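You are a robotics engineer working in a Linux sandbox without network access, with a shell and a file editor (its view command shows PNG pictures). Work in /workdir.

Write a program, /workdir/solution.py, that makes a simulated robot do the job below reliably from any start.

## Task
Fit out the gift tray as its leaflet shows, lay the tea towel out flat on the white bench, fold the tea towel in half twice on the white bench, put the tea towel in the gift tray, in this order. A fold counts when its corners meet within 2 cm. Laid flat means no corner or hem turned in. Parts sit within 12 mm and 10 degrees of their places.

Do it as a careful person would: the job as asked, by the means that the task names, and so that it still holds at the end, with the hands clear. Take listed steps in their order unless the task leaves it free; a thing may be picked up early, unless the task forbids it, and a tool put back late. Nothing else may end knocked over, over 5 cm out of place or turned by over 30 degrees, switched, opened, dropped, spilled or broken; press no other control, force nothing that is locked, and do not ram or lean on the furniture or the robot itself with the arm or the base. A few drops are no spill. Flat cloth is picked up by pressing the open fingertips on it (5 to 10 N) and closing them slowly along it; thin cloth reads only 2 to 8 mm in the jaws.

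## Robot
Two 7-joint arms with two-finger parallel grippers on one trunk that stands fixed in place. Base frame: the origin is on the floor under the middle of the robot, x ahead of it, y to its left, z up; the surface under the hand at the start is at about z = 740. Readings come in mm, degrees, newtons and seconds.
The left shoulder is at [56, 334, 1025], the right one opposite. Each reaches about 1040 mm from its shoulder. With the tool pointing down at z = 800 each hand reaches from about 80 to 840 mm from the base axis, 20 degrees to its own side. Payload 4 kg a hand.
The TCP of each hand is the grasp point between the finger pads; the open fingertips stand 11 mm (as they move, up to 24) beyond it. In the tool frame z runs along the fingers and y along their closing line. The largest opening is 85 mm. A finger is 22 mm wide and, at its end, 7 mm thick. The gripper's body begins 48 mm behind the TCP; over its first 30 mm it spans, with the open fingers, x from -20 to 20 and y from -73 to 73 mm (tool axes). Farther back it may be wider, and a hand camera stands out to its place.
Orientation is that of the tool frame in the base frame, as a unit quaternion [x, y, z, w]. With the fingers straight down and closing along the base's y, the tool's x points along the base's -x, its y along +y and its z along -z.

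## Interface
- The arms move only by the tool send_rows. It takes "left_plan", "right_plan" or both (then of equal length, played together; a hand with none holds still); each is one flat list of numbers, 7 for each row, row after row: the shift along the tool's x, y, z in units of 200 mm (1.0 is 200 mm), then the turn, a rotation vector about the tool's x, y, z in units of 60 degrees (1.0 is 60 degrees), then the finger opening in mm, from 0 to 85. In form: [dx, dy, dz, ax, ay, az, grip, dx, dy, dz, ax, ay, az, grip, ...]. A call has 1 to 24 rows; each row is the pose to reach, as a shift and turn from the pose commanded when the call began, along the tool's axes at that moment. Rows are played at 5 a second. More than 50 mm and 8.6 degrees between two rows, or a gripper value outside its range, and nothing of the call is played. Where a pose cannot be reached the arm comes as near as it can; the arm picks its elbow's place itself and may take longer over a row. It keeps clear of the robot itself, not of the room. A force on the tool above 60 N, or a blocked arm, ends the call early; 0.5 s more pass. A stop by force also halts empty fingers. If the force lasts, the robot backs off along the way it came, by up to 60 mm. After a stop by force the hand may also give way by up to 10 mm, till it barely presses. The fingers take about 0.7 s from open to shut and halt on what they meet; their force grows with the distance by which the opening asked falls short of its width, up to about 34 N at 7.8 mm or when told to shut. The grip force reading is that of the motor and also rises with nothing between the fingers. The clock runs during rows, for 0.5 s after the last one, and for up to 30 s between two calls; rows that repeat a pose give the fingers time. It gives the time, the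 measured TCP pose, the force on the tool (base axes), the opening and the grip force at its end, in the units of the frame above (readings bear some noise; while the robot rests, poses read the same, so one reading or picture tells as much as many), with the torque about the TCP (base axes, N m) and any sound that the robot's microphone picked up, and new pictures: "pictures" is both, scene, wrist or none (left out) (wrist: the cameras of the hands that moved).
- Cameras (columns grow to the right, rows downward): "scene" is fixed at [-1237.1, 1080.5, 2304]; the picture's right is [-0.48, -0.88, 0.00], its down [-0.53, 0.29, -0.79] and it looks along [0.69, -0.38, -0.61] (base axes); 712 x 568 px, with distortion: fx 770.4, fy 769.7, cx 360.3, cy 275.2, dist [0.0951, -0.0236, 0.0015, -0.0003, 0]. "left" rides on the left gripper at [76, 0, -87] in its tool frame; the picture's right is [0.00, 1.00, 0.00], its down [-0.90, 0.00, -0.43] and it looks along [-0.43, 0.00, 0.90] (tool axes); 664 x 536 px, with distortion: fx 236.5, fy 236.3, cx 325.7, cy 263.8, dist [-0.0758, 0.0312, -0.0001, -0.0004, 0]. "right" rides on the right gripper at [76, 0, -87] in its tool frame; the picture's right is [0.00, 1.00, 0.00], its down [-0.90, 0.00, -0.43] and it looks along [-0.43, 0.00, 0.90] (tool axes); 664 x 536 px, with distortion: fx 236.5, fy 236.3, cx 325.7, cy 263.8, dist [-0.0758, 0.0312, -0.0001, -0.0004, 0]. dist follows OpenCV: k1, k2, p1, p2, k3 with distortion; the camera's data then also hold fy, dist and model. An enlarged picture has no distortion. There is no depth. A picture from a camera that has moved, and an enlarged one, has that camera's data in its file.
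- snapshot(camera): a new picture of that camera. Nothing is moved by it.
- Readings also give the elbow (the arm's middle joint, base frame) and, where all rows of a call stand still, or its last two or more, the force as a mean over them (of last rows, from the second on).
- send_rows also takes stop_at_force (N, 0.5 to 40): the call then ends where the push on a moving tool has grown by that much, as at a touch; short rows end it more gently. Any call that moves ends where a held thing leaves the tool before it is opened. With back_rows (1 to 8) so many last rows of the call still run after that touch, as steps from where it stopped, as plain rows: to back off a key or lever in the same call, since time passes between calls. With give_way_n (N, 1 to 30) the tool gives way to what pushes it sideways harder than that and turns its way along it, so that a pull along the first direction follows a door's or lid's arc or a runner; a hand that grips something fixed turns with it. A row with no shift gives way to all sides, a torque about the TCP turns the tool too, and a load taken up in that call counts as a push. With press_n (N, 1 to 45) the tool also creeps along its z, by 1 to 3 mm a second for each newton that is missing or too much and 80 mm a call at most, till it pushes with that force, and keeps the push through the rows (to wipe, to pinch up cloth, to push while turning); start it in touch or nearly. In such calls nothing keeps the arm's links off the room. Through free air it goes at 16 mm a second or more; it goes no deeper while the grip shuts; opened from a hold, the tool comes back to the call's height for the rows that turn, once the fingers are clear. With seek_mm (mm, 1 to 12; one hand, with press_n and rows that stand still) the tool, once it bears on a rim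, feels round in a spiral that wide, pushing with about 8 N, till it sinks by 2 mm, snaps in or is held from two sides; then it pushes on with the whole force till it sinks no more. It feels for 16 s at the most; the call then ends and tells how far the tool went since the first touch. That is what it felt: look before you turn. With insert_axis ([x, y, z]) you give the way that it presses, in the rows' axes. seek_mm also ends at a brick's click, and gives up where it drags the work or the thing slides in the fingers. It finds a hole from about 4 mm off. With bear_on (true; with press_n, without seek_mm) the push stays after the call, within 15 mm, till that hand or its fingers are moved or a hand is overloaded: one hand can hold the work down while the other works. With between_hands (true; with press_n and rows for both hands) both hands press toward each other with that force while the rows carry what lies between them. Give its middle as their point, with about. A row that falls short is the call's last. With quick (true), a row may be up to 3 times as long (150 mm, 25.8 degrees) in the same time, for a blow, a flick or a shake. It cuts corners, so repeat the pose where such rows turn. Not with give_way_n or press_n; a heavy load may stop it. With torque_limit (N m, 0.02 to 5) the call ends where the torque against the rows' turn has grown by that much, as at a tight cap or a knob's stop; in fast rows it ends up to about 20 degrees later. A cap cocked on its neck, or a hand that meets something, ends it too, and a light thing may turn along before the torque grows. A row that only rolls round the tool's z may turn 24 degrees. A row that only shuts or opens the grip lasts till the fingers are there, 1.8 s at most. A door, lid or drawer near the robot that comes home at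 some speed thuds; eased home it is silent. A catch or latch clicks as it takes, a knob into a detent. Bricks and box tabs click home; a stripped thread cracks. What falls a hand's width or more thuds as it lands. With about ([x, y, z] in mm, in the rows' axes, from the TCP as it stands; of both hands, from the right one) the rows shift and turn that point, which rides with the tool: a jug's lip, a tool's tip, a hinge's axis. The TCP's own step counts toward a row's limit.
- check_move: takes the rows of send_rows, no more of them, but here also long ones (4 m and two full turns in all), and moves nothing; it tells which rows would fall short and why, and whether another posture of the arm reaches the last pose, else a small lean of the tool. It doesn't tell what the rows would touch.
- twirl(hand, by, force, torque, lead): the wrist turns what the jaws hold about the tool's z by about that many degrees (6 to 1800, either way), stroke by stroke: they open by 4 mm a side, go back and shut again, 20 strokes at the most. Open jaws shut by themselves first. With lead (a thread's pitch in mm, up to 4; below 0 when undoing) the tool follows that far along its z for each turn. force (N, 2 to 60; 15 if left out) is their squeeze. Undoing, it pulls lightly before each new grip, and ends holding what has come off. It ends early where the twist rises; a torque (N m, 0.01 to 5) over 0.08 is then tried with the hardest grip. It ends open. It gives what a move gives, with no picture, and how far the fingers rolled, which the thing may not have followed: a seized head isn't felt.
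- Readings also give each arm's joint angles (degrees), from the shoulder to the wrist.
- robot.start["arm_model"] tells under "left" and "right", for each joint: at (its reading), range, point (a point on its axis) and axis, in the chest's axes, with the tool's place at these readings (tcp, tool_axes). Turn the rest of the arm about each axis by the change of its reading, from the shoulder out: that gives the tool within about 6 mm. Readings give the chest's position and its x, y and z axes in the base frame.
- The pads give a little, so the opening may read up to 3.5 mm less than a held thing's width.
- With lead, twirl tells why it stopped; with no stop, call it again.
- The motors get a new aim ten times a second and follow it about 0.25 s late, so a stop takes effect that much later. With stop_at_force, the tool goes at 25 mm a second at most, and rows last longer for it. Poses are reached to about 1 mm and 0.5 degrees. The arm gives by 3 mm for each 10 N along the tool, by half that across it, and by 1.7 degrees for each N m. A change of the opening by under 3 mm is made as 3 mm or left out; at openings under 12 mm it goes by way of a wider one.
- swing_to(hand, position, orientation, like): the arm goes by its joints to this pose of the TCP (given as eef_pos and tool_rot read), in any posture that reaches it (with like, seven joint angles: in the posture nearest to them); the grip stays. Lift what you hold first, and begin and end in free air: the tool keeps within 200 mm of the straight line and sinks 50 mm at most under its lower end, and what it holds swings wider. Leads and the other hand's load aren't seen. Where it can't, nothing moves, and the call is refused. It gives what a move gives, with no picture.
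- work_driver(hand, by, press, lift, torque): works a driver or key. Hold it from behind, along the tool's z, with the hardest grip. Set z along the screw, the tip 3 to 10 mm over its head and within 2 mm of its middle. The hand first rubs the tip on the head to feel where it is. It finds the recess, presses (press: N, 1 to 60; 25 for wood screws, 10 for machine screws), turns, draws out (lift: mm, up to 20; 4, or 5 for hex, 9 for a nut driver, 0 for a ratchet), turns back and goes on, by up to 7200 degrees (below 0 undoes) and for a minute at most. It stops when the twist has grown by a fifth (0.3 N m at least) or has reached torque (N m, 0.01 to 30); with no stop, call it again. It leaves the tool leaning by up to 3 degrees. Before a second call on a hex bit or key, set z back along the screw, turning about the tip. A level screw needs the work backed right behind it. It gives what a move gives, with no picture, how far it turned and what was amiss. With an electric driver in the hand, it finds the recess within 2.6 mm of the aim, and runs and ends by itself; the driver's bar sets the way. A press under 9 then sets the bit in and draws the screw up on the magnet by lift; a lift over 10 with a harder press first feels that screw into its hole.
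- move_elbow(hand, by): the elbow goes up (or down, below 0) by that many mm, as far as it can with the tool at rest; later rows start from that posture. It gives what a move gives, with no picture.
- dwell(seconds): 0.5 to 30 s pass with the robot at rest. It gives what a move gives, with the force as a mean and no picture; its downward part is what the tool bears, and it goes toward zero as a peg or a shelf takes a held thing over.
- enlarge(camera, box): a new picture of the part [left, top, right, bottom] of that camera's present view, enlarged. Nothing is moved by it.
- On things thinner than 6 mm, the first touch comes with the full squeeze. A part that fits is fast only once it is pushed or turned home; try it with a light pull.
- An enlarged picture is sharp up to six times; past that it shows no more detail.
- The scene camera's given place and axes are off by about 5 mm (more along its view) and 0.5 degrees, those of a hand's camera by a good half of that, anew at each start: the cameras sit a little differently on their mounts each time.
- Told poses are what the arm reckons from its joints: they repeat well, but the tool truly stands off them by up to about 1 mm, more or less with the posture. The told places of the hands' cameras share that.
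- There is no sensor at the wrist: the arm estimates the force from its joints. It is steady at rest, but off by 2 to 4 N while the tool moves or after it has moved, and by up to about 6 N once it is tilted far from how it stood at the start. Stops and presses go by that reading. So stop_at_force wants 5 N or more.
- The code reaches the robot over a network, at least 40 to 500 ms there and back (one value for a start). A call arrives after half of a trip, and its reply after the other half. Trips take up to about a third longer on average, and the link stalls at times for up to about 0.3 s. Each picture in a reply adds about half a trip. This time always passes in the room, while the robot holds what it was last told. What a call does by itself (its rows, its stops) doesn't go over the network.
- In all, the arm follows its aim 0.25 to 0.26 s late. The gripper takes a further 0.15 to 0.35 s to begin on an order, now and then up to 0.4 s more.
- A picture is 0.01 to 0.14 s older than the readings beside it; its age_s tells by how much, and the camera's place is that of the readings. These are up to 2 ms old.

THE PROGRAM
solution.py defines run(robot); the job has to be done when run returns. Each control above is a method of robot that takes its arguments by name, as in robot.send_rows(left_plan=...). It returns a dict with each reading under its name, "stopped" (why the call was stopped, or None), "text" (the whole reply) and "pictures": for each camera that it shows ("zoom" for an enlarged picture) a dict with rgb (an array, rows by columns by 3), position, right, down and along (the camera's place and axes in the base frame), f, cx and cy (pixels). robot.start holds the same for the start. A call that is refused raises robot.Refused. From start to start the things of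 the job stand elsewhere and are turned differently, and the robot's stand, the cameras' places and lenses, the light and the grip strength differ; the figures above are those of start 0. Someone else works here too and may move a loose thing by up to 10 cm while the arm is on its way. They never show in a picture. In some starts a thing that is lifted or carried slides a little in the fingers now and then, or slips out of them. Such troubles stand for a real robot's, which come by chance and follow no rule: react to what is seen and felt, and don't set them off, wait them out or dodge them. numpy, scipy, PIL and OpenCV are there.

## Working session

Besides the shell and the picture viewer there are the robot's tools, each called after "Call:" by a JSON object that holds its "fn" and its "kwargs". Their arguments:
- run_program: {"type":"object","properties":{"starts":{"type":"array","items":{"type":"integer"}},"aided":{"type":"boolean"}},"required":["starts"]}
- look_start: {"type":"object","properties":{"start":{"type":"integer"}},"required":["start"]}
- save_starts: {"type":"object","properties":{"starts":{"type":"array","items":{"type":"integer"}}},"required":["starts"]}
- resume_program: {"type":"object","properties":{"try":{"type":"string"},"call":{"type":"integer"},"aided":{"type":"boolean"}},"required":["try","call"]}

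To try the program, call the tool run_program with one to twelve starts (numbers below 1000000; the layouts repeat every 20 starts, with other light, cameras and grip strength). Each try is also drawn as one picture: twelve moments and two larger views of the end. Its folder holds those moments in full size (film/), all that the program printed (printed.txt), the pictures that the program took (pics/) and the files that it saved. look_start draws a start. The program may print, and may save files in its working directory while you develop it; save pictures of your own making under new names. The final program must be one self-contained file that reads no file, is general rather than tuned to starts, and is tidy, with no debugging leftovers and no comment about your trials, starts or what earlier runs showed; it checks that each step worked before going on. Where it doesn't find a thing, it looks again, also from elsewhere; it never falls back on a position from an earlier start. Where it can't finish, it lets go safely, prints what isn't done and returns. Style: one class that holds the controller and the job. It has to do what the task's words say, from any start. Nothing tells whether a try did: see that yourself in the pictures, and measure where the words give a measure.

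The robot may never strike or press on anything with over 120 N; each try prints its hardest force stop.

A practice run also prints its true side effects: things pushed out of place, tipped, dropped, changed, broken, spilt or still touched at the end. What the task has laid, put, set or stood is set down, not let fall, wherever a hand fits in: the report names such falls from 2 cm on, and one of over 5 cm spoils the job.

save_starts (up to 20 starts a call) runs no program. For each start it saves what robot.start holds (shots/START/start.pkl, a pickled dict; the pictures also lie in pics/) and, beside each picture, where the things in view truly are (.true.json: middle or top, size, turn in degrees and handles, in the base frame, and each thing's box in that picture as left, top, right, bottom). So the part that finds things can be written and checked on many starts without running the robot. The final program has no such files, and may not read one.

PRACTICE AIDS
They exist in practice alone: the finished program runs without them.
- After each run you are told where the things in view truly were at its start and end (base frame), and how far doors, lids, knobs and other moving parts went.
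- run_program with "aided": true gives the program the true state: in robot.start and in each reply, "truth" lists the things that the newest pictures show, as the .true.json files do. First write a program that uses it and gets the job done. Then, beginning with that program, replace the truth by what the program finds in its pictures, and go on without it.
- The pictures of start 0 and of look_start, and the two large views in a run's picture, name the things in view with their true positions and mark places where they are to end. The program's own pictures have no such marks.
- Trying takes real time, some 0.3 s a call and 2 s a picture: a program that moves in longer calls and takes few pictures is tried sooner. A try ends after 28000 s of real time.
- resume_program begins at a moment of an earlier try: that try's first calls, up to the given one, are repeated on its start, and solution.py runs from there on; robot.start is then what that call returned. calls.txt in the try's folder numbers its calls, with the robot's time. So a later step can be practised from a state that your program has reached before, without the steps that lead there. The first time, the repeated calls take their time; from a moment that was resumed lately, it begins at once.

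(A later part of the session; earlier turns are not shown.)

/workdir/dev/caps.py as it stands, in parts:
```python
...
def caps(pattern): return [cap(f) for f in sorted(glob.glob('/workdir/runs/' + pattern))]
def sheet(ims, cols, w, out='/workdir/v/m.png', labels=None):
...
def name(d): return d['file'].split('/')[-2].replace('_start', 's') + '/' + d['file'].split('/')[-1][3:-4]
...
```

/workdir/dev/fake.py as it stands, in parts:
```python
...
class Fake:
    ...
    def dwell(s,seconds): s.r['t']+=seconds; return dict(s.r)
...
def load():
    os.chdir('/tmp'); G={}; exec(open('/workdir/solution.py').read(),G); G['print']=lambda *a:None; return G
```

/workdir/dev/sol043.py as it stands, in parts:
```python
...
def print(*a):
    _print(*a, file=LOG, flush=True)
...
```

```bash
cd /workdir/dev; cat fbase.py; echo ------; cat g4.py; echo ------; cat dbg.py; echo -----; cat mk.sh; cat ed1.py; echo ----; cat caps.py; echo ---; cat lk.py; echo ---; cat t48.py; ls p
```

```text
T0, LIMIT = time.time(), 2700
def pairs(c): return [int(np.linalg.norm(c[i] - c[j])) for i, j in ((0, 1), (3, 2), (0, 3), (1, 2), (0, 2), (1, 3))]
def ints(a): return str(np.round(np.array(a, float)).astype(int).tolist()).replace(' ', '')
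class T(Dbg):
    fails = 0
    def note(self, e):
        print('#%d t%d !! %s' % (self.robot.calls, self.robot.t, e)); self.fails += 1
        if self.fails > 8: raise SystemExit
    def tc(self): return np.array(self.true('tea towel')['own_corners']) - self.spot(0, 0)
    def joints(self, h): return h[0] + ints(self.reply[h + '_joint angles'])
    def look(self, hand='left', leaflet=False):
        cloth, stripes, marks = super().look(hand, leaflet); m, s, a, g = oblong(cloth); t = self.true('tea towel'); c = self.tc()
        print('#%d t%d look%s' % (self.robot.calls, self.robot.t, hand[0]), ints(s), 'a%.0f' % a, ['%d/%d' % (extent(p), flaw(cloth, p)) for p in sorted(stripes[:2], key=lambda p: -p[:, 0].mean()) if extent(p) > 100],
              'n' + ints(narrowing(stripes[:2])) if len(stripes) > 1 and extent(stripes[1]) > 280 else '', 'm%d' % len(marks), '|', t['lies_open'], ints(c), ints(pairs(c)))
        return cloth, stripes, marks
    def press(self, poses, force):
        super().press(poses, force); self.z = {h: self.over(h)[2] for h in poses}
    def play(self, paths, **o):
        r = super().play(paths, **o)
        if o.get("press_n", 0) > 6: self.w = {h: self.width(h) for h in HANDS}
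        return r
    def nip(self, hands, force=8):
        r = super().nip(hands, force)
        print('#%d   pinch' % self.robot.calls, *['%s %s y%d l%d z%.0f w%.1f>%.1f' % (h[0], ints(self.over(h)[:2]), self.yaw.get(h, 0) % 360, np.degrees(np.arccos(min(1, -self.axes[h][2, 2]))), getattr(self, 'z', {}).get(h, 0), self.w[h], self.width(h)) for h in hands])
        return r
    def swing(self, hand, at, axes, like=None):
        r = super().swing(hand, at, axes, like)
        if not r or like is not None and np.abs(np.subtract(like, self.reply[hand + '_joint angles'])).max() > 35: print('      swing', r, self.joints(hand))
        return r
    def lowest_point(self, holder):
        try: p = super().lowest_point(holder)
        except Stuck as e:
            if not self.holding(holder): raise
            p = None
        c = self.tc() + self.spot(0, 0); low = c[np.argmin(c[:, 2])]
        print('#%d t%d  low' % (self.robot.calls, self.robot.t), holder[0], 'z%d' % self.tip(holder)[2], 'err', None if p is None else ints(p - low), ints(low - self.tip(holder)))
        return low if p is None or np.linalg.norm(p - low) > 60 else p
    def take_lowest(self, holder, height):
        r = super().take_lowest(holder, height)
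        print('#%d   grab L%d' % (self.robot.calls, r), 'w%.1f' % self.width(OTHER[holder])); return r
    def stretch(self, b):
        a = self.apart(); r = super().stretch(b); print('      stretch %d -> %d' % (a, r)); return r
    def lay_by_hem(self, way):
        print('      LAY', way); super().lay_by_hem(way)
    def stroke(self, poses, drags, force=5):
        print('      STROKE', sys._getframe(1).f_code.co_name, *[h[0] + ints(p[0][:2] - self.spot(0, 0)[:2]) + '+' + ints(drags[h]) for h, p in poses.items() if p]); super().stroke(poses, drags, force)
    def mend(self, cloth, hem, narrow):
        print('      MEND x%d gap %d' % (hem[:, 0].mean() - self.edge, corner_gap(cloth, hem))); super().mend(cloth, hem, narrow)
------
LIMIT = 3500
class X(T):
    def folded(self, size):
        cloth, stripes, marks = self.look(); cloth = cloth[cloth[:, 1] > self.side + 24]
        if np.abs(oblong(cloth)[1] - size).max() > 45: raise Stuck('far from folded')
        return cloth, stripes, marks
    def snap(self, tag, *hands):
        for h in hands: self.robot.tag = tag; self.robot.snapshot(camera=h)
    def offs(self, order, n=2):
        c = self.tc(); return ' '.join(ints(c[a, :n] - c[b, :n]) for a, b in order)
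    def worst(self, order):
        c = self.tc(); return max(np.linalg.norm(c[a] - c[b]) for a, b in order)
    def settle(self):
        super().settle()
        if sys._getframe(1).f_code.co_name == 'lay_folded':
            self.snap('hang', 'left'); print('      hang', self.offs(self.one, 3), '|', self.offs(self.two, 3), 'z', ints(self.tc()[:, 2]))
    def drawn_in(self, hem, turn):
        r = super().drawn_in(hem, turn); c = self.tc(); w = [np.linalg.norm(c[a] - c[b]) for a, b in self.two]; both = w[1] < w[0] + 22 and w[1] < 292
        self.trials += 1
        print('#%d TRIAL' % self.robot.calls, self.manner, 'seen %d' % r, 'upper %d lower %d' % tuple(w), 'BOTH' if both else 'ONE', 'w%.1f' % self.width('left'), self.offs(self.one), 'hem', ints(hem), 'turn %.1f' % turn)
        return 50 * (both and self.trials >= self.least)
    def manners(self):
        self.trials, self.least = 0, self.rng.choice((1, 2))
        for _ in range(5):
            self.manner = (*((11.5, 18), (20, 18), (13, 0))[self.rng.integers(3)], int(self.rng.choice((48, 68))), int(self.rng.choice((7, 15))))
            yield self.manner
    def report(self, tag, cloth, stripes):
        print(tag, 't%d' % self.robot.t, pairs(self.tc()), 'halves', self.offs(self.one), 'sides', self.offs(self.two), 'size', ints(oblong(cloth)[1]), 'quarter', ints(quarter(cloth, stripes[0])))
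    def cycle(self):
        hems, marks = self.spread(); corners = np.array([ends(hem) for hem in hems]); c = self.tc()
        k = [[np.argmin(np.linalg.norm(c[:, :2] + self.spot(0, 0)[:2] - p, axis=1)) for p in row] for row in corners]   # [far, near][left, right]
        one = self.one = [(k[0][1], k[0][0]), (k[1][1], k[1][0])]; two = self.two = [(k[1][0], k[0][0]), (k[1][1], k[0][1])]
        print('FLAT t%d foot' % self.robot.t, self.foot * (100, 1), self.true('tea towel')['lies_open'], 'middle err', ints([corners[i].mean(0) - self.spot(0, 0)[:2] - c[k[i], :2].mean(0) for i in (0, 1)]))
        self.fold_once(corners, marks)
        cloth = self.folded((313, 216))[0]
        print('FOLD1 t%d' % self.robot.t, ints(oblong(cloth)[1]), 'true lower-upper', self.offs(one))
        if self.worst(one) > 48: raise Stuck('fold 1 bad')
        self.pinch_doubled(cloth, self.manners())
        self.fold_again(); cloth, stripes, _ = self.folded((216, 156)); self.report('FOLD2', cloth, stripes)
        depth = int(self.rng.choice((35, 47)))
        if self.worst(one + two) > 16:
            self.scoop(cloth, depth); self.lay_folded(np.clip(self.depth(200) - 190, 135, 200), 163 - depth, 135 + depth)
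            cloth, stripes, _ = self.folded((216, 156)); self.report('RELAID %d' % depth, cloth, stripes)
        self.view_tray()
        self.scoop(cloth, depth); self.snap('scoop', 'left', 'right'); print('SCOOP', depth, 'w %.1f %.1f' % (self.width('left'), self.width('right')), self.offs(one, 3), '|', self.offs(two, 3))
        self.stow(); self.park('right'); self.view_tray()
        print('STOWED t%d' % self.robot.t, pairs(self.tc()), 'halves', self.offs(one), 'sides', self.offs(two), ints(self.tc() + self.spot(0, 0) - vec(self.tray, 744)), self.true('tea towel')['top_z'])
        self.robot.tag = 'stowed'; self.robot.enlarge(camera='left', box=list(CLOSE))
        if time.time() - T0 > LIMIT - 600: raise SystemExit
        self.fetch()
def run(robot):
    j = X(robot); j.rng = np.random.default_rng(int(j.at['left'][0] * 10))
    j.survey()
    try:
        j.fit_in_divider()
        for colour in BOXES: print('BOX', colour, j.fit_in_box(colour))
    except Stuck as e: print('TRAY STUCK', e)
    j.measure_bench(); print('END bench t%d' % j.robot.t, int(j.edge), int(j.side), j.board)
    try:
        while True:
            try: j.cycle()
            except Stuck as e:
                j.note(e); j.put_down()
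                if 'on the bench' in str(e):
                    try: j.fetch()
                    except Stuck as e: j.note(e); j.put_down()
            except Exception:
                import traceback; j.note(traceback.format_exc()[-600:]); j.put_down()
    except SystemExit: pass
------

import pickle, time, sys
np.set_printoptions(precision=1, suppress=True, linewidth=200)
LOG = open('log.txt', 'w')
_print = print
def print(*a):
    _print(*a, file=LOG, flush=True)
SHORT = {'purple card divider': 'div', 'pink notelet box': 'pink', 'blue seal box': 'blue', 'yellow peg box': 'yellow', 'gift tray': 'tray', 'tea towel': 'towel', 'gift set leaflet': 'leaflet', 'gift parts board': 'board'}
class Spy:
    def __init__(self, robot):
        self.r = robot; self.start = robot.start; self.Refused = robot.Refused; self.truth = {}; self.n = 0; self.tag = ''; self.calls = 0; self.job = None; self.t = 0
        self.take(robot.start)
    def take(self, r):
        self.t = r.get('t', self.t)
        for t in r.get('truth') or []:
            if 'centre' in t:
                o = self.truth.get(t['name'])
                if o and t['name'] != 'tea towel' and (np.linalg.norm(np.subtract(o['centre'], t['centre'])) > 2.5 or abs(o['tilt'] - t['tilt']) > 2):
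                    print('      [%s %s y%d t%d]' % (SHORT.get(t['name']), np.array(t['centre'], int), t['yaw'], t['tilt']))
                self.truth[t['name']] = t
    def __getattr__(self, name):
        f = getattr(self.r, name)
        def call(**k):
            try: r = f(**k)
            except self.Refused as e:
                print('   refused', name, str(e)[:200]); raise
            self.take(r); self.calls += 1
            if time.time() - T0 > LIMIT: print("TIME UP"); raise SystemExit
            if r.get('stopped'): print('   #%d stopped:' % self.calls, r['stopped'][:110].split("; the comm")[0][8:])
            for cam, p in (r.get('pictures') or {}).items():
                self.n += 1
                q = dict(p); q['rgb'] = cv2.imencode('.jpg', np.ascontiguousarray(p['rgb']), [cv2.IMWRITE_JPEG_QUALITY, 98, cv2.IMWRITE_JPEG_SAMPLING_FACTOR, cv2.IMWRITE_JPEG_SAMPLING_FACTOR_444])[1]
                keep = {a: b for a, b in vars(self.job).items() if a not in ('robot', 'reply')}
                pickle.dump(dict(pic=q, truth=dict(self.truth), tag=self.tag, args=k, job=keep, call=self.calls), open('cap%03d_%s.pkl' % (self.n, self.tag), 'wb'))
            return r
        return call
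def brief(x):
    if isinstance(x, (tuple, list)): return '(' + ' '.join(brief(y) for y in x) + ')'
    if isinstance(x, dict): return '{..}' if 'rgb' in x or len(x) > 4 else '{' + ' '.join('%s:%s' % (k[0], brief(v)) for k, v in x.items()) + '}'
    if isinstance(x, np.ndarray): return str(x) if x.size < 5 else 'R(y%.1f t%.0f)' % (bearing(x[:, 0]), np.degrees(np.arccos(min(1, abs(x[2, 2]))))) if x.shape == (3, 3) else str(x.round().astype(int).tolist()) if x.size <= 12 else 'arr'
    if isinstance(x, (float, np.floating)): return '%.1f' % x
    return str(x)[:60]
class Dbg(GiftJob):
    def __init__(self, robot):
        super().__init__(Spy(robot)); self.robot.job = self
    def true(self, name): return self.robot.truth.get(name)
    def picture(self, hand, box=None):
        f = sys._getframe(1)
        while f.f_code.co_name in ('view', '<listcomp>', 'traced', 'overviews'): f = f.f_back
        self.robot.tag = f.f_code.co_name.replace('_', '')
        return super().picture(hand, box)
    def scene(self, tag):
        self.robot.tag = tag; self.robot.snapshot(camera='scene')
    def show(self, tag, h):
        s = self.reply
        print('#%d' % self.robot.calls, tag, 't', s['t'], h[0], self.tip(h).round(1), 'F', s[h + '_wrist_force'], 'w', s[h + '_grip_width'], 'gf', s[h + '_grasp_force'])
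    def play(self, paths, **o):
        ok = super().play(paths, **o)
        if not ok and not self.reply['stopped']:
            for h, p in paths.items(): print('   #%d short' % self.robot.calls, h, self.at[h].round(), 'for', p[-1][0].round(), np.round(self.reply[h + '_joint angles']))
        return ok
    def corners(self):
        t = self.true('tea towel')
        if not t: return
        c = np.array(t['own_corners'])
        print('     true', c.astype(int).tolist(), t['lies_open'], 'top', t['top_z'])
        return c
def trace(*names):
    for n in names:
        def make(n):
            f = getattr(Dbg, n)
            def traced(self, *a, **k):
                r = f(self, *a, **k)
                print('#%d t%d' % (self.robot.calls, self.robot.t), n, brief(a)[:110], '->', brief(r)[:150], *(('tray', self.tray, brief(self.skew)) if n in ('rim_seen', 'survey') else ()))
                return r
            setattr(Dbg, n, traced)
        make(n)
T0, LIMIT = time.time(), 2400
-----
#!/bin/bash
cd /workdir/dev; cat p/[0-8]*.py dbg.py "$@" > ../solution.py; python3 -c "compile(open('../solution.py').read(),'s','exec')"
import re
def sub(f, a, b):
    s = open(f).read(); assert s.count(a) == 1, (f, a[:60], s.count(a)); open(f, 'w').write(s.replace(a, b))
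def between(f, a, b, new):
    s = open(f).read(); i = s.index(a); j = s.index(b, i) if b else len(s); open(f, 'w').write(s[:i] + new + s[j:])
H, M, R, W = 'p/0head.py', 'p/1move.py', 'p/2tray.py', 'p/3towel.py'
----
import pickle, glob, cv2, numpy as np
def cap(f):
    d = pickle.load(open(f, 'rb')); p = d['pic']
    p['rgb'] = cv2.imdecode(p['rgb'], cv2.IMREAD_COLOR)
    d['file'] = f
    return d
def caps(pattern): return [cap(f) for f in sorted(glob.glob('/workdir/runs/' + pattern))]
def sheet(ims, cols, w, out='/workdir/v/m.png', labels=None):
    h = int(max(w * im.shape[0] / im.shape[1] for im in ims)); tiles = []
    for i, im in enumerate(ims):
        if im.dtype != np.uint8: im = np.clip(im, 0, 255).astype(np.uint8)
        if im.ndim == 2: im = np.dstack([im] * 3)
        t = np.zeros((h, w, 3), np.uint8); r = cv2.resize(im[..., ::-1], (w, int(w * im.shape[0] / im.shape[1])), interpolation=cv2.INTER_AREA); t[:r.shape[0]] = r
        if labels: cv2.putText(t, str(labels[i]), (3, 13), 0, 0.45, (0, 0, 255), 1)
        tiles.append(t)
    while len(tiles) % cols: tiles.append(tiles[0] * 0)
    cv2.imwrite(out, np.vstack([np.hstack(tiles[i:i + cols]) for i in range(0, len(tiles), cols)]))
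def name(d): return d['file'].split('/')[-2].replace('_start', 's') + '/' + d['file'].split('/')[-1][3:-4]
exec(open('/workdir/dev/p/0head.py').read())
np.set_printoptions(precision=1,suppress=True,linewidth=250)
def pic_of(d):
    h=d['args']['camera']
    q=corrected(d['pic'],d['job']['fix'][h])
    return dict(q,white=d['job']['white'][h] if h in d['job']['white'] else bench_colour(q))
def ortho(q,P,z):
    uv=project(q,lift(P,z)).astype(np.float32); return cv2.remap(q['rgb'],uv[...,0],uv[...,1],1)
---
import sys
from caps import *
ims=[];lab=[]
D=sum([caps(p+'/cap*look*') for p in sys.argv[1].split(',')],[])
if len(sys.argv)>2: D=eval('D'+sys.argv[2]) if sys.argv[2][0]=='[' else [d for d in D if d['call'] in eval(sys.argv[2])]
cols=int(sys.argv[3]) if len(sys.argv)>3 else 5
for d in D:
    q=pic_of(d); j=d['job']; P=raster((j["edge"]+210,j["side"]+300),(210,298),1.5)
    cl,st,mk=towel_in(q,P,P[...,0]<j["edge"]+np.polyval(j["foot"] if j["foot"][1]!=290 else (0,400),np.clip(P[...,1]-j["side"],20,370))+4); im=ortho(q,P,743).copy()
    def px(p): return tuple(int(v) for v in np.round((p-P[0,0])/1.5)[::-1])
    if len(cl):
        m=np.zeros(P.shape[:2],bool); m[tuple(np.round((cl-P[0,0])/1.5).astype(int).T)]=1; im[m&~ndimage.binary_erosion(m)]=(255,0,0)
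    for c in d['truth']['tea towel']['own_corners']: cv2.circle(im,px(vec(c[:2])),4,(0,120,255),1)
    fc=tips(cl,st) if len(cl) else []; fc=[c for c in fc if c[0][0]<j['edge']+370]
    for i,c in enumerate(fc[:4]):
        cv2.line(im,px(c[0]),px(c[0]+36*heading(c[1])),(0,200,0) if i==0 else (255,160,0),2); cv2.line(im,px(c[0]),px(c[0]+18*heading(c[2])),(0,200,0) if i==0 else (255,160,0),2)
    ims.append(im[::-1,::-1]); lab.append(name(d)[3:].split('/')[0]+' #%d '%d['call']+' '.join('%d'%flaw(cl,p) for p in st[:2] if extent(p)>380))
sheet(ims[:30],cols,1600//cols,labels=lab)
---
import sys
from caps import *
ims=[];lab=[]
for spec in sys.argv[1].split(','):
    run,calls=spec.split(':'); calls=[int(c) for c in calls.split('+')]
    for d in caps(run+'/cap*look*'):
        if d['call'] not in calls: continue
        q=pic_of(d); j=d['job']; c=np.array(d['truth']['tea towel']['own_corners'])
        for k,p in enumerate(c):
            P=raster(p[:2],60,0.5); im=ortho(q,P,743).copy()
            u=project(q,p); V=project(q,lift(P,743.)); i=np.unravel_index(np.argmin(np.linalg.norm(V-u,axis=-1)),P.shape[:2])
            cv2.circle(im,(int(i[1]),int(i[0])),4,(255,0,0),1)
            ims.append(im[::-1,::-1]); lab.append(name(d).split('/')[0][3:]+' #%d c%d z%d'%(d['call'],k,p[2]-740))
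sheet(ims,8,220,labels=lab)
0head.py
1move.py
2tray.py
3towel.py
```

```bash
cd /workdir; cp solution.py dev/sol053.py; cat > solution.py <<'E'
import time, os
def run(robot):
    print('begin', time.strftime('%H:%M:%S'), os.cpu_count())
    robot.dwell(seconds=8)
    print('end', time.strftime('%H:%M:%S'))
E
```

```text
(no output)
```

Call:
{"fn": "run_program", "kwargs": {"starts": [0], "aided": true}}

```text
start 0: the program ran to its end; ended at 9 s after 1 calls; force stops 0; side effects: none; picture: runs/054_start0/film.png
truly, at the start (base frame, mm): purple card divider middle [435.0, 565.0, 767.0], turned -90.0 degrees; pink notelet box middle [294.0, 671.0, 767.0], turned 38.0 degrees; blue seal box middle [546.0, 678.0, 767.0], turned -105.0 degrees; yellow peg box middle [435.0, 655.0, 767.0], turned 71.0 degrees; tea towel middle [421.0, 298.0, 757.0], its own corners [[379.0, 374.0, 741.0], [311.0, 245.0, 741.0], [547.0, 250.0, 741.0], [455.0, 422.0, 741.0]], 27% lying open; white bench top [630.0, 230.0, 740.0], turned -90.0 degrees; gift tray top [430.0, -112.0, 744.0], turned -90.0 degrees; gift tray middle [430.0, -80.0, 755.0], turned -90.0 degrees; gift set leaflet middle [752.0, 215.0, 873.0], turned -77.0 degrees; gift parts board middle [435.0, 610.0, 748.0], turned -90.0 degrees
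truly, at the end (base frame, mm): purple card divider middle [435.0, 565.0, 767.0], turned -90.0 degrees; pink notelet box middle [294.0, 671.0, 767.0], turned 38.0 degrees; blue seal box middle [546.0, 678.0, 767.0], turned -105.0 degrees; yellow peg box middle [435.0, 655.0, 767.0], turned 71.0 degrees; tea towel middle [421.0, 298.0, 757.0], its own corners [[379.0, 374.0, 741.0], [311.0, 245.0, 741.0], [547.0, 250.0, 741.0], [455.0, 422.0, 741.0]], 27% lying open; white bench top [630.0, 230.0, 740.0], turned -90.0 degrees; gift tray top [430.0, -112.0, 744.0], turned -90.0 degrees; gift tray middle [430.0, -80.0, 755.0], turned -90.0 degrees; gift set leaflet middle [752.0, 215.0, 873.0], turned -77.0 degrees; gift parts board middle [435.0, 610.0, 748.0], turned -90.0 degrees
begin 15:35:18 2
end 15:35:25
```

Call:
{"fn": "run_program", "kwargs": {"starts": [1], "aided": true}}

```text
start 1: the program ran to its end; ended at 9 s after 1 calls; force stops 0; side effects: none; picture: runs/055_start1/film.png
truly, at the start (base frame, mm): purple card divider middle [385.0, 515.0, 767.0], turned -90.0 degrees; pink notelet box middle [223.0, 636.0, 766.0], turned 0.0 degrees; blue seal box middle [555.0, 630.0, 766.0], turned -89.0 degrees; yellow peg box middle [328.0, 617.0, 767.0], turned 101.0 degrees; tea towel middle [463.0, 239.0, 758.0], its own corners [[431.0, 316.0, 741.0], [356.0, 193.0, 741.0], [577.0, 201.0, 764.0], [492.0, 347.0, 741.0]], 26% lying open; white bench top [580.0, 180.0, 740.0], turned -90.0 degrees; gift tray top [380.0, -162.0, 744.0], turned -90.0 degrees; gift set leaflet middle [674.0, 243.0, 873.0], turned -102.0 degrees; gift tray middle [380.0, -130.0, 755.0], turned -90.0 degrees; gift parts board middle [385.0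, 560.0, 748.0], turned -90.0 degrees
truly, at the end (base frame, mm): purple card divider middle [385.0, 515.0, 767.0], turned -90.0 degrees; pink notelet box middle [223.0, 636.0, 766.0], turned 0.0 degrees; blue seal box middle [555.0, 630.0, 766.0], turned -89.0 degrees; yellow peg box middle [328.0, 617.0, 767.0], turned 101.0 degrees; tea towel middle [463.0, 239.0, 758.0], its own corners [[431.0, 316.0, 741.0], [356.0, 193.0, 741.0], [577.0, 201.0, 764.0], [492.0, 347.0, 741.0]], 26% lying open; white bench top [580.0, 180.0, 740.0], turned -90.0 degrees; gift tray top [380.0, -162.0, 744.0], turned -90.0 degrees; gift set leaflet middle [674.0, 243.0, 873.0], turned -102.0 degrees; gift tray middle [380.0, -130.0, 755.0], turned -90.0 degrees; gift parts board middle [385.0, 560.0, 748.0], turned -90.0 degrees
begin 15:36:18 2
end 15:36:25
```

```bash
cd /workdir; ls runs | tail -4; cat runs/05[45]*/printed.txt
```

```text
053_start96
053_start97
054_start0
055_start1
begin 15:35:18 2
end 15:35:25
begin 15:36:18 2
end 15:36:25
```

```bash
cd /workdir; cp dev/sol053.py solution.py; grep -h -E '^(FOLD2|SCOOP|STOWED|RELAID)' runs/053_start*/log.txt | cut -c1-220 | head -70; cat dev/t52.py; ls runs/053_start84 | head -100 | tr '\n' ' '
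```

```text
FOLD2 t929 [6, 10, 8, 3, 9, 8] halves [4,4] [4,9] sides [-1,-2] [-1,3] size [214,163] quarter [7,3,155,213]
SCOOP 47 w 2.7 3.7 [3,3,8] [1,18,-1] | [-2,-13,10] [-4,2,1]
STOWED t968 [10, 30, 18, 12, 17, 22] halves [-1,5] [-8,29] sides [-3,-17] [-10,7] [[110,42,1],[109,47,10],[99,54,8],[107,25,8]] 766.0
FOLD2 t1381 [5, 53, 48, 36, 41, 47] halves [36,37] [-1,5] sides [48,-1] [11,-33] size [216,174] quarter [34,1,142,218]
FOLD2 t1271 [54, 33, 13, 45, 32, 49] halves [24,23] [48,-24] sides [-2,7] [22,-40] size [238,170] quarter [11,44,159,196]
RELAID 47 t1303 [43, 48, 32, 60, 54, 66] halves [37,31] [40,-5] sides [22,-19] [25,-55] size [240,182] quarter [49,1,136,245]
SCOOP 47 w 2.4 3.1 [40,31,0] [33,1,-10] | [28,-25,10] [21,-55,0]
STOWED t1336 [31, 43, 61, 65, 62, 82] halves [42,8] [30,-1] sides [32,-53] [20,-62] [[94,7,11],[124,6,1],[104,68,1],[62,60,10]] 763.0
FOLD2 t571 [39, 29, 30, 35, 15, 12] halves [-2,29] [26,-29] sides [-14,25] [14,-33] size [226,168] quarter [5,12,164,216]
RELAID 47 t601 [38, 65, 32, 62, 34, 34] halves [-5,65] [34,-17] sides [-3,31] [36,-51] size [226,184] quarter [-1,1,187,205]
SCOOP 47 w 3.1 3.6 [-13,64,0] [32,-7,-20] | [-5,23,22] [40,-48,2]
STOWED t635 [39, 37, 16, 65, 37, 29] halves [-15,34] [34,-18] sides [-14,-3] [35,-55] [[70,30,10],[104,12,1],[69,67,7],[84,33,1]] 773.0
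FOLD2 t561 [3, 5, 9, 9, 12, 6] halves [1,3] [2,5] sides [-3,7] [-2,9] size [217,161] quarter [3,5,158,213]
FOLD2 t945 [29, 6, 1, 27, 7, 29] halves [3,6] [9,14] sides [-7,-7] [-1,1] size [216,163] quarter [10,1,154,214]
RELAID 47 t978 [28, 14, 10, 31, 5, 36] halves [11,8] [9,16] sides [-6,-15] [-8,-7] size [221,163] quarter [27,18,132,204]
SCOOP 47 w 6.4 4.4 [12,5,3] [13,-2,-17] | [-2,-7,19] [-1,-14,-1]
STOWED t1018 [28, 39, 12, 67, 48, 37] halves [23,-32] [3,16] sides [17,-60] [-3,-12] [[89,1,3],[86,-15,26],[69,45,1],[92,13,2]] 789.0
FOLD2 t1116 [8, 30, 24, 11, 11, 25] halves [4,3] [-12,28] sides [5,-22] [-11,3] size [220,166] quarter [24,1,142,218]
RELAID 47 t1148 [67, 38, 36, 22, 71, 34] halves [-4,67] [-17,33] sides [-9,34] [-22,0] size [228,171] quarter [31,9,141,222]
SCOOP 47 w 2.0 2.8 [-12,66,0] [-17,32,-5] | [-17,33,8] [-22,-1,3]
STOWED t1180 [165, 186, 28, 32, 192, 161] halves [-144,61] [-159,85] sides [-17,-23] [-32,1] [[106,53,4],[-38,114,59],[-70,115,53],[89,30,4]] 803.0
FOLD2 t805 [105, 142, 42, 24, 120, 133] halves [-142,-13] [-105,2] sides [-13,20] [24,35] size [233,189] quarter [0,14,162,222]
RELAID 35 t852 [110, 127, 45, 9, 114, 122] halves [-124,-29] [-109,16] sides [-5,-1] [10,44] size [229,200] quarter [1,3,159,227]
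SCOOP 35 w 2.7 3.6 [-122,-49,0] [-99,-4,-8] | [-11,-2,8] [12,43,0]
STOWED t886 [193, 214, 28, 17, 210, 198] halves [-201,12] [-187,-7] sides [-15,-4] [-1,-23] [[-88,28,59],[99,35,9],[114,39,1],[-87,51,75]] 819.0
FOLD2 t1323 [44, 26, 58, 5, 48, 29] halves [10,24] [39,-21] sides [-32,49] [-3,4] size [228,169] quarter [-2,36,174,194]
RELAID 35 t1372 [42, 43, 52, 30, 48, 14] halves [-2,43] [41,-11] sides [-46,24] [-3,-30] size [228,181] quarter [0,2,182,207]
SCOOP 35 w 2.1 4.0 [-13,39,0] [41,-1,1] | [-55,11,5] [-1,-29,6]
FOLD2 t584 [26, 31, 14, 40, 27, 13] halves [2,31] [21,-16] sides [-12,7] [7,-40] size [221,178] quarter [19,20,160,200]
RELAID 47 t617 [13, 25, 15, 33, 33, 8] halves [-1,25] [13,-2] sides [-12,-6] [2,-33] size [219,178] quarter [29,1,151,216]
SCOOP 47 w 2.5 3.9 [-4,25,0] [10,5,-3] | [-7,-12,6] [7,-32,3]
STOWED t651 [117, 134, 21, 25, 138, 112] halves [-117,11] [-104,32] sides [1,-21] [14,0] [[88,36,3],[-16,68,46],[-30,68,67],[87,57,1]] 811.0
FOLD2 t474 [4, 7, 40, 40, 36, 44] halves [-1,4] [-1,4] sides [18,-36] [18,-36] size [225,174] quarter [35,1,141,229]
RELAID 47 t503 [28, 22, 27, 30, 8, 53] halves [3,28] [-6,22] sides [11,-24] [2,-30] size [220,175] quarter [48,1,127,226]
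SCOOP 47 w 6.5 3.6 [4,27,0] [-5,18,-13] | [13,-24,17] [4,-33,4]
STOWED t533 [9, 25, 66, 34, 42, 57] halves [1,-9] [-5,25] sides [-5,-66] [-11,-32] [[124,47,1],[125,38,2],[114,6,7],[119,-19,8]] 770.0
import sys
from caps import *
def measures(cloth, stripe, way):
    a,b=sorted(ends(stripe),key=lambda p:-p@way)
    pts=near(stripe,a,70); u=unit(near(stripe,a,20).mean(0)-near(stripe,a,90).mean(0)); n=heading(bearing(u)+90); m=near(stripe,a,30).mean(0)
    n*=-np.sign((cloth.mean(0)-m)@n)
    s,t=(cloth-a)@u,(cloth-m)@n
    band=t[(s>-45)&(s<-8)]; col=s[(t>-30)&(t<8)]
    return np.percentile(band,99.5)-18, 18-np.percentile(band,0.5), np.percentile(col,99.7), -np.percentile(col,0.3)
for d in caps(sys.argv[1]+'_start*/cap*look*')+caps(sys.argv[1]+'_start*/cap*stowed*'):
    t=d['truth']['tea towel']; c=np.array(t['own_corners']); j=d['job']
    if not 0.22<t['lies_open']<0.3 or np.ptp(c[:,:2],axis=0).max()>70 or d['args']['camera']!='left': continue
    q=pic_of(d); tray='stowed' in d['file']
    if not tray and c[:,0].mean()<d['job']['edge']+230: continue
    P=raster(j['tray']+(0,-32),(131,99),1) if tray else raster((j['edge']+200,j['side']+230),(190,200),1.5)
    cl,st,mk=towel_in(q,P,True,750 if tray else 745)
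    if not len(cl): print(name(d),'none'); continue
    m=measures(cl,st[0],vec(1,0)); D=np.linalg.norm(c[:,None,:2]-c[:,:2],axis=-1)
    top=near(st[0],max(ends(st[0]),key=lambda p:p[0]),10).mean(0)+(4,18)
    print(name(d),'hemjut %.0f topw %.0f endjut %.0f len %.0f'%m,'size',oblong(cl)[1].round(),[int(extent(s)) for s in st[:3]],len(mk),'| pairs',int(max(D[0,1],D[2,3],D[0,3],D[1,2])),'all',int(D.max()),(c[:,:2]-top).round().astype(int).tolist())ls: cannot access 'runs/053_start84': No such file or directory
```

```bash
cd /workdir/dev; cat > t57.py <<'E'
import sys
from caps import *
for f in sorted(glob.glob('/workdir/runs/05[123]_start*/cap*look*')):
    d=pickle.load(open(f,'rb')); t=d['truth']['tea towel']; c=np.array(t['own_corners'])
    if 0.22<t['lies_open']<0.3 and np.ptp(c[:,:2],axis=0).max()<45: print(f[14:],d['call'],t['top_z']-740,t['lies_open'],int(np.ptp(c[:,:2],axis=0).max()),(c[:,2]-740).round())
    elif 0.47<t['lies_open']<0.54 and max(np.linalg.norm(c[0]-c[1]),np.linalg.norm(c[2]-c[3]))<20: print('   half',f[14:],t['top_z']-740)
E
python3 t57.py; python3 - <<'E'
import pickle,glob
f=sorted(glob.glob('/workdir/runs/053_start86/cap*look*'))[-1]
print(pickle.load(open(f,'rb'))['truth']['tea towel'])
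E
```

```text
051_start14/cap040_look.pkl 244 30.0 0.28 35 [10.  6.  1.  2.]
051_start14/cap041_look.pkl 246 30.0 0.28 35 [10.  6.  1.  2.]
   half 051_start17/cap019_look.pkl 16.0
051_start8/cap029_look.pkl 181 30.0 0.27 36 [1. 3. 6. 3.]
   half 052_start60/cap068_look.pkl 16.0
   half 052_start60/cap069_look.pkl 14.0
   half 052_start61/cap044_look.pkl 12.0
   half 052_start61/cap045_look.pkl 8.0
   half 052_start61/cap046_look.pkl 8.0
   half 052_start61/cap047_look.pkl 8.0
052_start61/cap049_look.pkl 248 15.0 0.27 10 [5. 2. 1. 1.]
   half 052_start64/cap036_look.pkl 11.0
   half 052_start64/cap037_look.pkl 12.0
   half 052_start64/cap038_look.pkl 12.0
   half 052_start64/cap039_look.pkl 12.0
052_start64/cap041_look.pkl 222 15.0 0.26 12 [1. 2. 6. 7.]
   half 052_start64/cap075_look.pkl 20.0
   half 052_start64/cap076_look.pkl 20.0
   half 052_start64/cap077_look.pkl 20.0
   half 052_start64/cap078_look.pkl 19.0
052_start64/cap080_look.pkl 494 25.0 0.26 17 [18. 17.  3.  1.]
   half 052_start66/cap065_look.pkl 14.0
   half 052_start66/cap066_look.pkl 14.0
   half 052_start66/cap067_look.pkl 14.0
   half 052_start66/cap068_look.pkl 14.0
   half 052_start66/cap085_look.pkl 14.0
   half 052_start68/cap065_look.pkl 13.0
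   half 052_start68/cap066_look.pkl 12.0
   half 052_start68/cap067_look.pkl 11.0
   half 052_start68/cap068_look.pkl 11.0
052_start68/cap070_look.pkl 393 20.0 0.24 35 [1. 1. 4. 1.]
   half 052_start69/cap059_look.pkl 12.0
   half 052_start69/cap060_look.pkl 11.0
   half 052_start69/cap061_look.pkl 11.0
   half 052_start69/cap062_look.pkl 11.0
052_start69/cap064_look.pkl 394 28.0 0.27 20 [1. 4. 7. 2.]
052_start69/cap092_look.pkl 608 21.0 0.27 18 [17.  7.  2.  1.]
052_start71/cap052_look.pkl 328 28.0 0.26 17 [1. 3. 6. 9.]
052_start71/cap071_look.pkl 502 24.0 0.25 21 [7. 5. 1. 1.]
   half 052_start71/cap088_look.pkl 12.0
   half 052_start71/cap089_look.pkl 12.0
   half 052_start71/cap090_look.pkl 12.0
   half 052_start71/cap091_look.pkl 11.0
   half 052_start72/cap056_look.pkl 10.0
   half 052_start72/cap057_look.pkl 11.0
   half 052_start72/cap058_look.pkl 11.0
   half 052_start72/cap059_look.pkl 11.0
052_start72/cap063_look.pkl 416 31.0 0.26 32 [1. 1. 2. 1.]
052_start76/cap061_look.pkl 343 17.0 0.26 16 [ 1.  1. 13.  3.]
052_start77/cap055_look.pkl 285 15.0 0.26 14 [5. 1. 1. 1.]
   half 052_start77/cap077_look.pkl 27.0
   half 052_start77/cap078_look.pkl 11.0
   half 052_start77/cap079_look.pkl 11.0
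   half 052_start77/cap080_look.pkl 11.0
   half 053_start80/cap057_look.pkl 12.0
053_start80/cap061_look.pkl 400 23.0 0.26 9 [1. 5. 6. 9.]
   half 053_start80/cap083_look.pkl 29.0
   half 053_start81/cap046_look.pkl 10.0
   half 053_start83/cap077_look.pkl 13.0
053_start85/cap045_look.pkl 246 27.0 0.27 33 [10.  1.  1.  1.]
   half 053_start89/cap041_look.pkl 10.0
053_start89/cap045_look.pkl 234 19.0 0.26 12 [1. 3. 5. 7.]
053_start89/cap062_look.pkl 378 27.0 0.26 14 [ 3. 27.  1.  2.]
053_start89/cap064_look.pkl 392 31.0 0.26 23 [ 6. 28.  1.  5.]
   half 053_start90/cap101_look.pkl 14.0
053_start90/cap104_look.pkl 523 23.0 0.26 28 [ 2.  9.  8. 12.]
   half 053_start92/cap060_look.pkl 12.0
053_start96/cap042_look.pkl 236 23.0 0.28 40 [3. 4. 1. 1.]
053_start96/cap044_look.pkl 250 24.0 0.29 33 [8. 4. 1. 1.]
   half 053_start97/cap045_look.pkl 9.0
053_start97/cap049_look.pkl 224 18.0 0.28 40 [1. 3. 2. 8.]
   half 053_start97/cap068_look.pkl 10.0
{'name': 'tea towel', 'centre': [381.0, 216.0, 743.0], 'corners': [[237.0, 436.0, 741.0], [227.0, 9.0, 748.0], [537.0, 24.0, 744.0], [538.0, 407.0, 748.0]], 'top_z': 758.0, 'own_corners': [[537.0, 24.0, 744.0], [538.0, 407.0, 748.0], [237.0, 436.0, 741.0], [227.0, 9.0, 748.0]], 'lies_open': 0.9}
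```

```bash
cd /workdir; for s in 80 83 90 97; do echo "== $s"; sed -n '1,/^END/p' runs/053_start$s/log.txt | cut -c1-170 | head -60; done
```

```text
== 80
      [div [432  60 760] y-90 t20]
   #29 stopped: in row 19 (left hand): the held thing left the tool
      [div [432  68 757] y-90 t40]
      [div [432  77 742] y-107 t90]
TRAY STUCK the divider wasn't found standing
END bench t129 232 56 484.00000000000006
== 83
      [div [381  90 849] y-90 t0]
      [div [380  90 797] y-90 t0]
      [div [380  89 791] y-90 t0]
      [div [379  89 788] y-90 t1]
      [div [377  89 772] y-89 t1]
      [tray [377  19 755] y-89 t0]
      [div [378  89 765] y-89 t0]
      [pink [251 719 767] y-69 t0]
   #49 stopped: in row 6 (left hand): the held thing left the tool
      [pink [431 121 845] y-89 t0]
      [pink [432 121 819] y-89 t0]
      [pink [431 121 778] y-89 t0]
      [pink [452 123 779] y-89 t0]
      [pink [453 122 765] y-89 t0]
BOX pink True
      [blue [555 780 766] y10 t12]
   #81 stopped: in row 4 (left hand): the held thing left the tool
   #102 short left [551. 791. 848.] for [574. 781. 839.] [-41.  79.   5.   2.  -1. 108. 115.]
   #103 short left [554. 785. 828.] for [563. 779. 795.] [-40.  81.   8.   2.  -2. 108. 117.]
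   #104 short left [552. 784. 858.] for [554. 785. 908.] [-40.  78.  19.   1. -13. 110. 117.]
   #105 short left [550. 783. 870.] for [ 392.  698. 1113.] [-40.  77.  20.   2. -15. 111. 117.]
   #124 short left [560. 766. 846.] for [574. 781. 840.] [-41.  79.   9.   2.  -9. 110.  88.]
   #125 short left [559. 768. 831.] for [563. 779. 796.] [-40.  81.  20.   1. -18. 110.  98.]
   #126 short left [557. 766. 861.] for [559. 768. 911.] [-40.  78.  31.   1. -29. 112.  98.]
   #127 short left [556. 766. 871.] for [ 392.  698. 1113.] [-40.  77.  32.   2. -30. 112.  98.]
TRAY STUCK the blue box wasn't found
END bench t327 182 155 470.0
== 90
      [div [382  40 845] y-90 t0]
      [div [381  42 798] y-90 t0]
      [div [380  41 786] y-90 t0]
      [div [380  42 768] y-90 t0]
      [div [380  41 765] y-90 t0]
      [pink [258 698 766] y-99 t7]
      [pink [259 706 765] y-98 t6]
      [pink [260 715 765] y-97 t6]
      [pink [261 724 764] y-96 t8]
      [pink [262 734 761] y-96 t0]
      [pink [262 743 761] y-96 t0]
BOX pink False
      [blue [366 140 848] y90 t6]
      [blue [339  72 848] y91 t5]
      [blue [339  71 821] y91 t6]
      [blue [339  72 781] y90 t6]
      [blue [361  75 780] y90 t6]
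      [blue [362  77 765] y91 t0]
BOX blue True
      [yellow [286  74 852] y90 t17]
      [yellow [286  76 827] y90 t17]
      [yellow [285  75 786] y90 t17]
      [yellow [285  75 853] y91 t24]
      [yellow [284  81 769] y-68 t90]
   #152 stopped: in row 4 (left hand): the force on the tool changed by as much as was asked
      [yellow [284  76 769] y-5 t90]
      [yellow [284  80 769] y-91 t91]
      [yellow [284  77 769] y117 t90]
      [yellow [284  75 769] y-68 t90]
BOX yellow False
END bench t388 182 105 444.0
== 97
   #27 stopped: in row 3 (left hand): the force on the tool changed by as much as was asked
      [div [432 -62 844] y-90 t1]
      [div [430 -59 797] y-90 t0]
      [div [430 -60 791] y-90 t0]
      [div [431 -60 783] y-90 t1]
      [div [429 -62 773] y-90 t0]
      [div [429 -60 765] y-90 t0]
      [pink [483 172 847] y89 t1]
      [pink [485 -28 848] y90 t0]
      [pink [485 -27 820] y90 t1]
      [pink [485 -28 779] y90 t0]
      [pink [505 -25 780] y90 t1]
      [pink [505 -25 765] y90 t0]
BOX pink True
      [blue [394 -33 769] y-110 t90]
   #73 stopped: in row 22 (left hand): the held thing left the tool
TRAY STUCK the blue box wasn't found
END bench t194 233 4 486.0
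```

```bash
cd /workdir; for r in 052_start68 048_start1 046_start10 037_start31 039_start57; do echo "== $r"; sed -n '1,/^END/p' runs/$r/log.txt | grep -E '^\s+\[|stopped|short|STUCK|BOX' | cut -c1-150 | head -40; done
```

```text
== 052_start68
      [div [430 -60 847] y-90 t1]
      [div [430 -59 796] y-90 t1]
      [div [430 -58 784] y-90 t1]
      [div [429 -58 768] y-90 t0]
      [div [430 -58 765] y-90 t0]
      [pink [483 -26 843] y-91 t1]
      [pink [484 -25 819] y-91 t0]
      [pink [485 -26 779] y-90 t0]
      [pink [506 -23 779] y-91 t1]
      [pink [506 -24 765] y-90 t0]
BOX pink True
      [blue [414 134 847] y90 t0]
      [blue [389 -26 848] y90 t0]
      [blue [390 -26 815] y90 t0]
      [blue [390 -32 765] y90 t0]
   #66 stopped: in row 2 (left hand): the held thing left the tool
TRAY STUCK the blue box wasn't found
== 048_start1
      [div [379 -60 846] y-90 t0]
      [div [379 -59 797] y-90 t0]
      [div [379 -59 782] y-90 t0]
      [div [379 -60 765] y-90 t0]
      [pink [249 621 767] y12 t0]
   #47 stopped: in row 7 (left hand): the held thing left the tool
      [yellow [325 617 771] y100 t9]
      [pink [437 131 838] y90 t1]
      [yellow [326 617 767] y101 t0]
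      [pink [434 -28 844] y90 t1]
      [pink [435 -28 817] y91 t1]
      [pink [435 -29 777] y90 t1]
      [pink [456 -27 777] y90 t1]
      [pink [456 -27 765] y90 t0]
      [blue [424 422 765] y94 t90]
   #77 stopped: in row 12 (left hand): the held thing left the tool
STUCK the blue box wasn't found
== 046_start10
      [div [381  41 845] y-90 t0]
      [div [379  40 794] y-90 t0]
      [div [379  40 786] y-90 t0]
      [div [379  40 773] y-90 t0]
      [div [380  41 765] y-90 t0]
      [pink [271 752 761] y-109 t0]
      [pink [434  71 846] y-91 t0]
      [pink [436  74 817] y-91 t1]
      [pink [435  73 777] y-90 t0]
      [pink [457  75 777] y-91 t0]
      [pink [457  75 765] y-91 t0]
      [blue [543 735 766] y145 t7]
   #72 stopped: in row 5 (left hand): the held thing left the tool
      [blue [366 140 844] y89 t1]
      [blue [342  73 845] y89 t1]
      [blue [341  74 819] y89 t1]
      [blue [343  73 765] y89 t0]
   #88 stopped: in row 3 (left hand): the held thing left the tool
      [yellow [293  75 845] y89 t1]
      [yellow [291  76 819] y89 t0]
      [yellow [292  76 807] y89 t0]
   #116 stopped: in row 3 (left hand): the force on the tool changed by as much as was asked
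      [yellow [291  76 821] y89 t1]
      [yellow [287  74 819] y89 t0]
      [yellow [287  74 807] y89 t1]
   #119 stopped: in row 3 (left hand): the force on the tool changed by as much as was asked
      [yellow [287  74 821] y89 t1]
      [yellow [296  74 819] y89 t1]
      [yellow [295  74 807] y89 t1]
   #122 stopped: in row 3 (left hand): the force on the tool changed by as much as was asked
      [yellow [296  74 820] y89 t1]
      [yellow [291  72 819] y89 t0]
      [yellow [291  72 807] y89 t1]
   #125 stopped: in row 3 (left hand): the force on the tool changed by as much as was asked
      [yellow [292  72 820] y89 t1]
      [yellow [282  75 819] y89 t1]
      [yellow [282  75 806] y89 t1]
   #128 stopped: in row 3 (left hand): the force on the tool changed by as much as was asked
      [yellow [283  76 821] y89 t1]
      [yellow [299  75 819] y89 t1]
== 037_start31
      [div [500 560 751] y93 t119]
   #19 stopped: stopped in row 5 (left hand): the held thing left the tool; the commanded pose is now the measured one
   #41 short left [ 531.  733. 1108.] for [ 534.  741. 1113.] [-41.  54.   1.   8.  -0. 118.  40.]
   #42 short left [ 531.  735. 1108.] for [ 534.  741. 1113.] [-41.  54.   1.   8.  -1. 118.  41.]
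STUCK the divider wasn't found standing
== 039_start57
   #27 stopped: stopped in row 4 (left hand): the force on the tool changed by as much as was asked; the commanded pose now li
      [div [446 315 743] y-84 t87]
   #36 stopped: stopped in row 10 (left hand): the held thing left the tool; the commanded pose is now the measured one
STUCK the divider wasn't found standing
```

```bash
cd /workdir/dev; ls ../runs/053_start90/ | head -50 | tr '\n' ' '; cat > t58.py <<'E'
import sys
from caps import *
D=[d for p in sys.argv[1].split(',') for d in caps(p)]
sheet([d['pic']['rgb'] for d in D][:16],4,400,labels=[name(d)+' #%d'%d['call'] for d in D][:16])
E
python3 t58.py '053_start90/cap01[2-9]*,053_start90/cap02[0-3]*'; sed -n 1,140p ../runs/053_start90/calls.txt | cut -c1-150 | sed -n 38,62p
```

```text
calls.txt cap001_searchtray.pkl cap002_survey.pkl cap003_survey.pkl cap004_survey.pkl cap005_survey.pkl cap006_survey.pkl cap007_survey.pkl cap008_survey.pkl cap009_finddivider.pkl cap010_finddivider.pkl cap011_fitindivider.pkl cap012_viewtray.pkl cap013_findbox.pkl cap014_measurebox.pkl cap015_measurebox.pkl cap016_findbox.pkl cap017_measurebox.pkl cap018_measurebox.pkl cap019_measurebox.pkl cap020_findbox.pkl cap021_measurebox.pkl cap022_findbox.pkl cap023_measurebox.pkl cap024_findbox.pkl cap025_measurebox.pkl cap026_measurebox.pkl cap027_measurebox.pkl cap028_findbox.pkl cap029_measurebox.pkl cap030_findbox.pkl cap031_measurebox.pkl cap032_fitinbox.pkl cap033_viewtray.pkl cap034_findbox.pkl cap035_measurebox.pkl cap036_measurebox.pkl cap037_measurebox.pkl cap038_findbox.pkl cap039_measurebox.pkl cap040_measurebox.pkl cap041_measurebox.pkl cap042_findbox.pkl cap043_measurebox.pkl cap044_measurebox.pkl cap045_measurebox.pkl cap046_fitinbox.pkl cap047_viewtray.pkl cap048_findbox.pkl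 cap049_findbox.pkl 38 83.1 s send_rows
39 83.2 s snapshot
40 85.9 s send_rows
41 86.0 s enlarge
42 88.1 s send_rows
43 88.1 s enlarge
44 90.4 s send_rows
45 93.0 s send_rows
46 94.9 s send_rows
47 96.8 s send_rows
48 99.0 s send_rows
49 99.0 s snapshot
50 101.7 s send_rows
51 101.8 s enlarge
52 103.9 s send_rows
53 104.0 s enlarge
54 106.5 s send_rows
55 106.5 s enlarge
56 108.8 s send_rows
57 111.5 s send_rows
58 113.2 s send_rows
59 115.7 s send_rows
60 118.1 s send_rows
61 118.2 s snapshot
62 120.8 s send_rows
```

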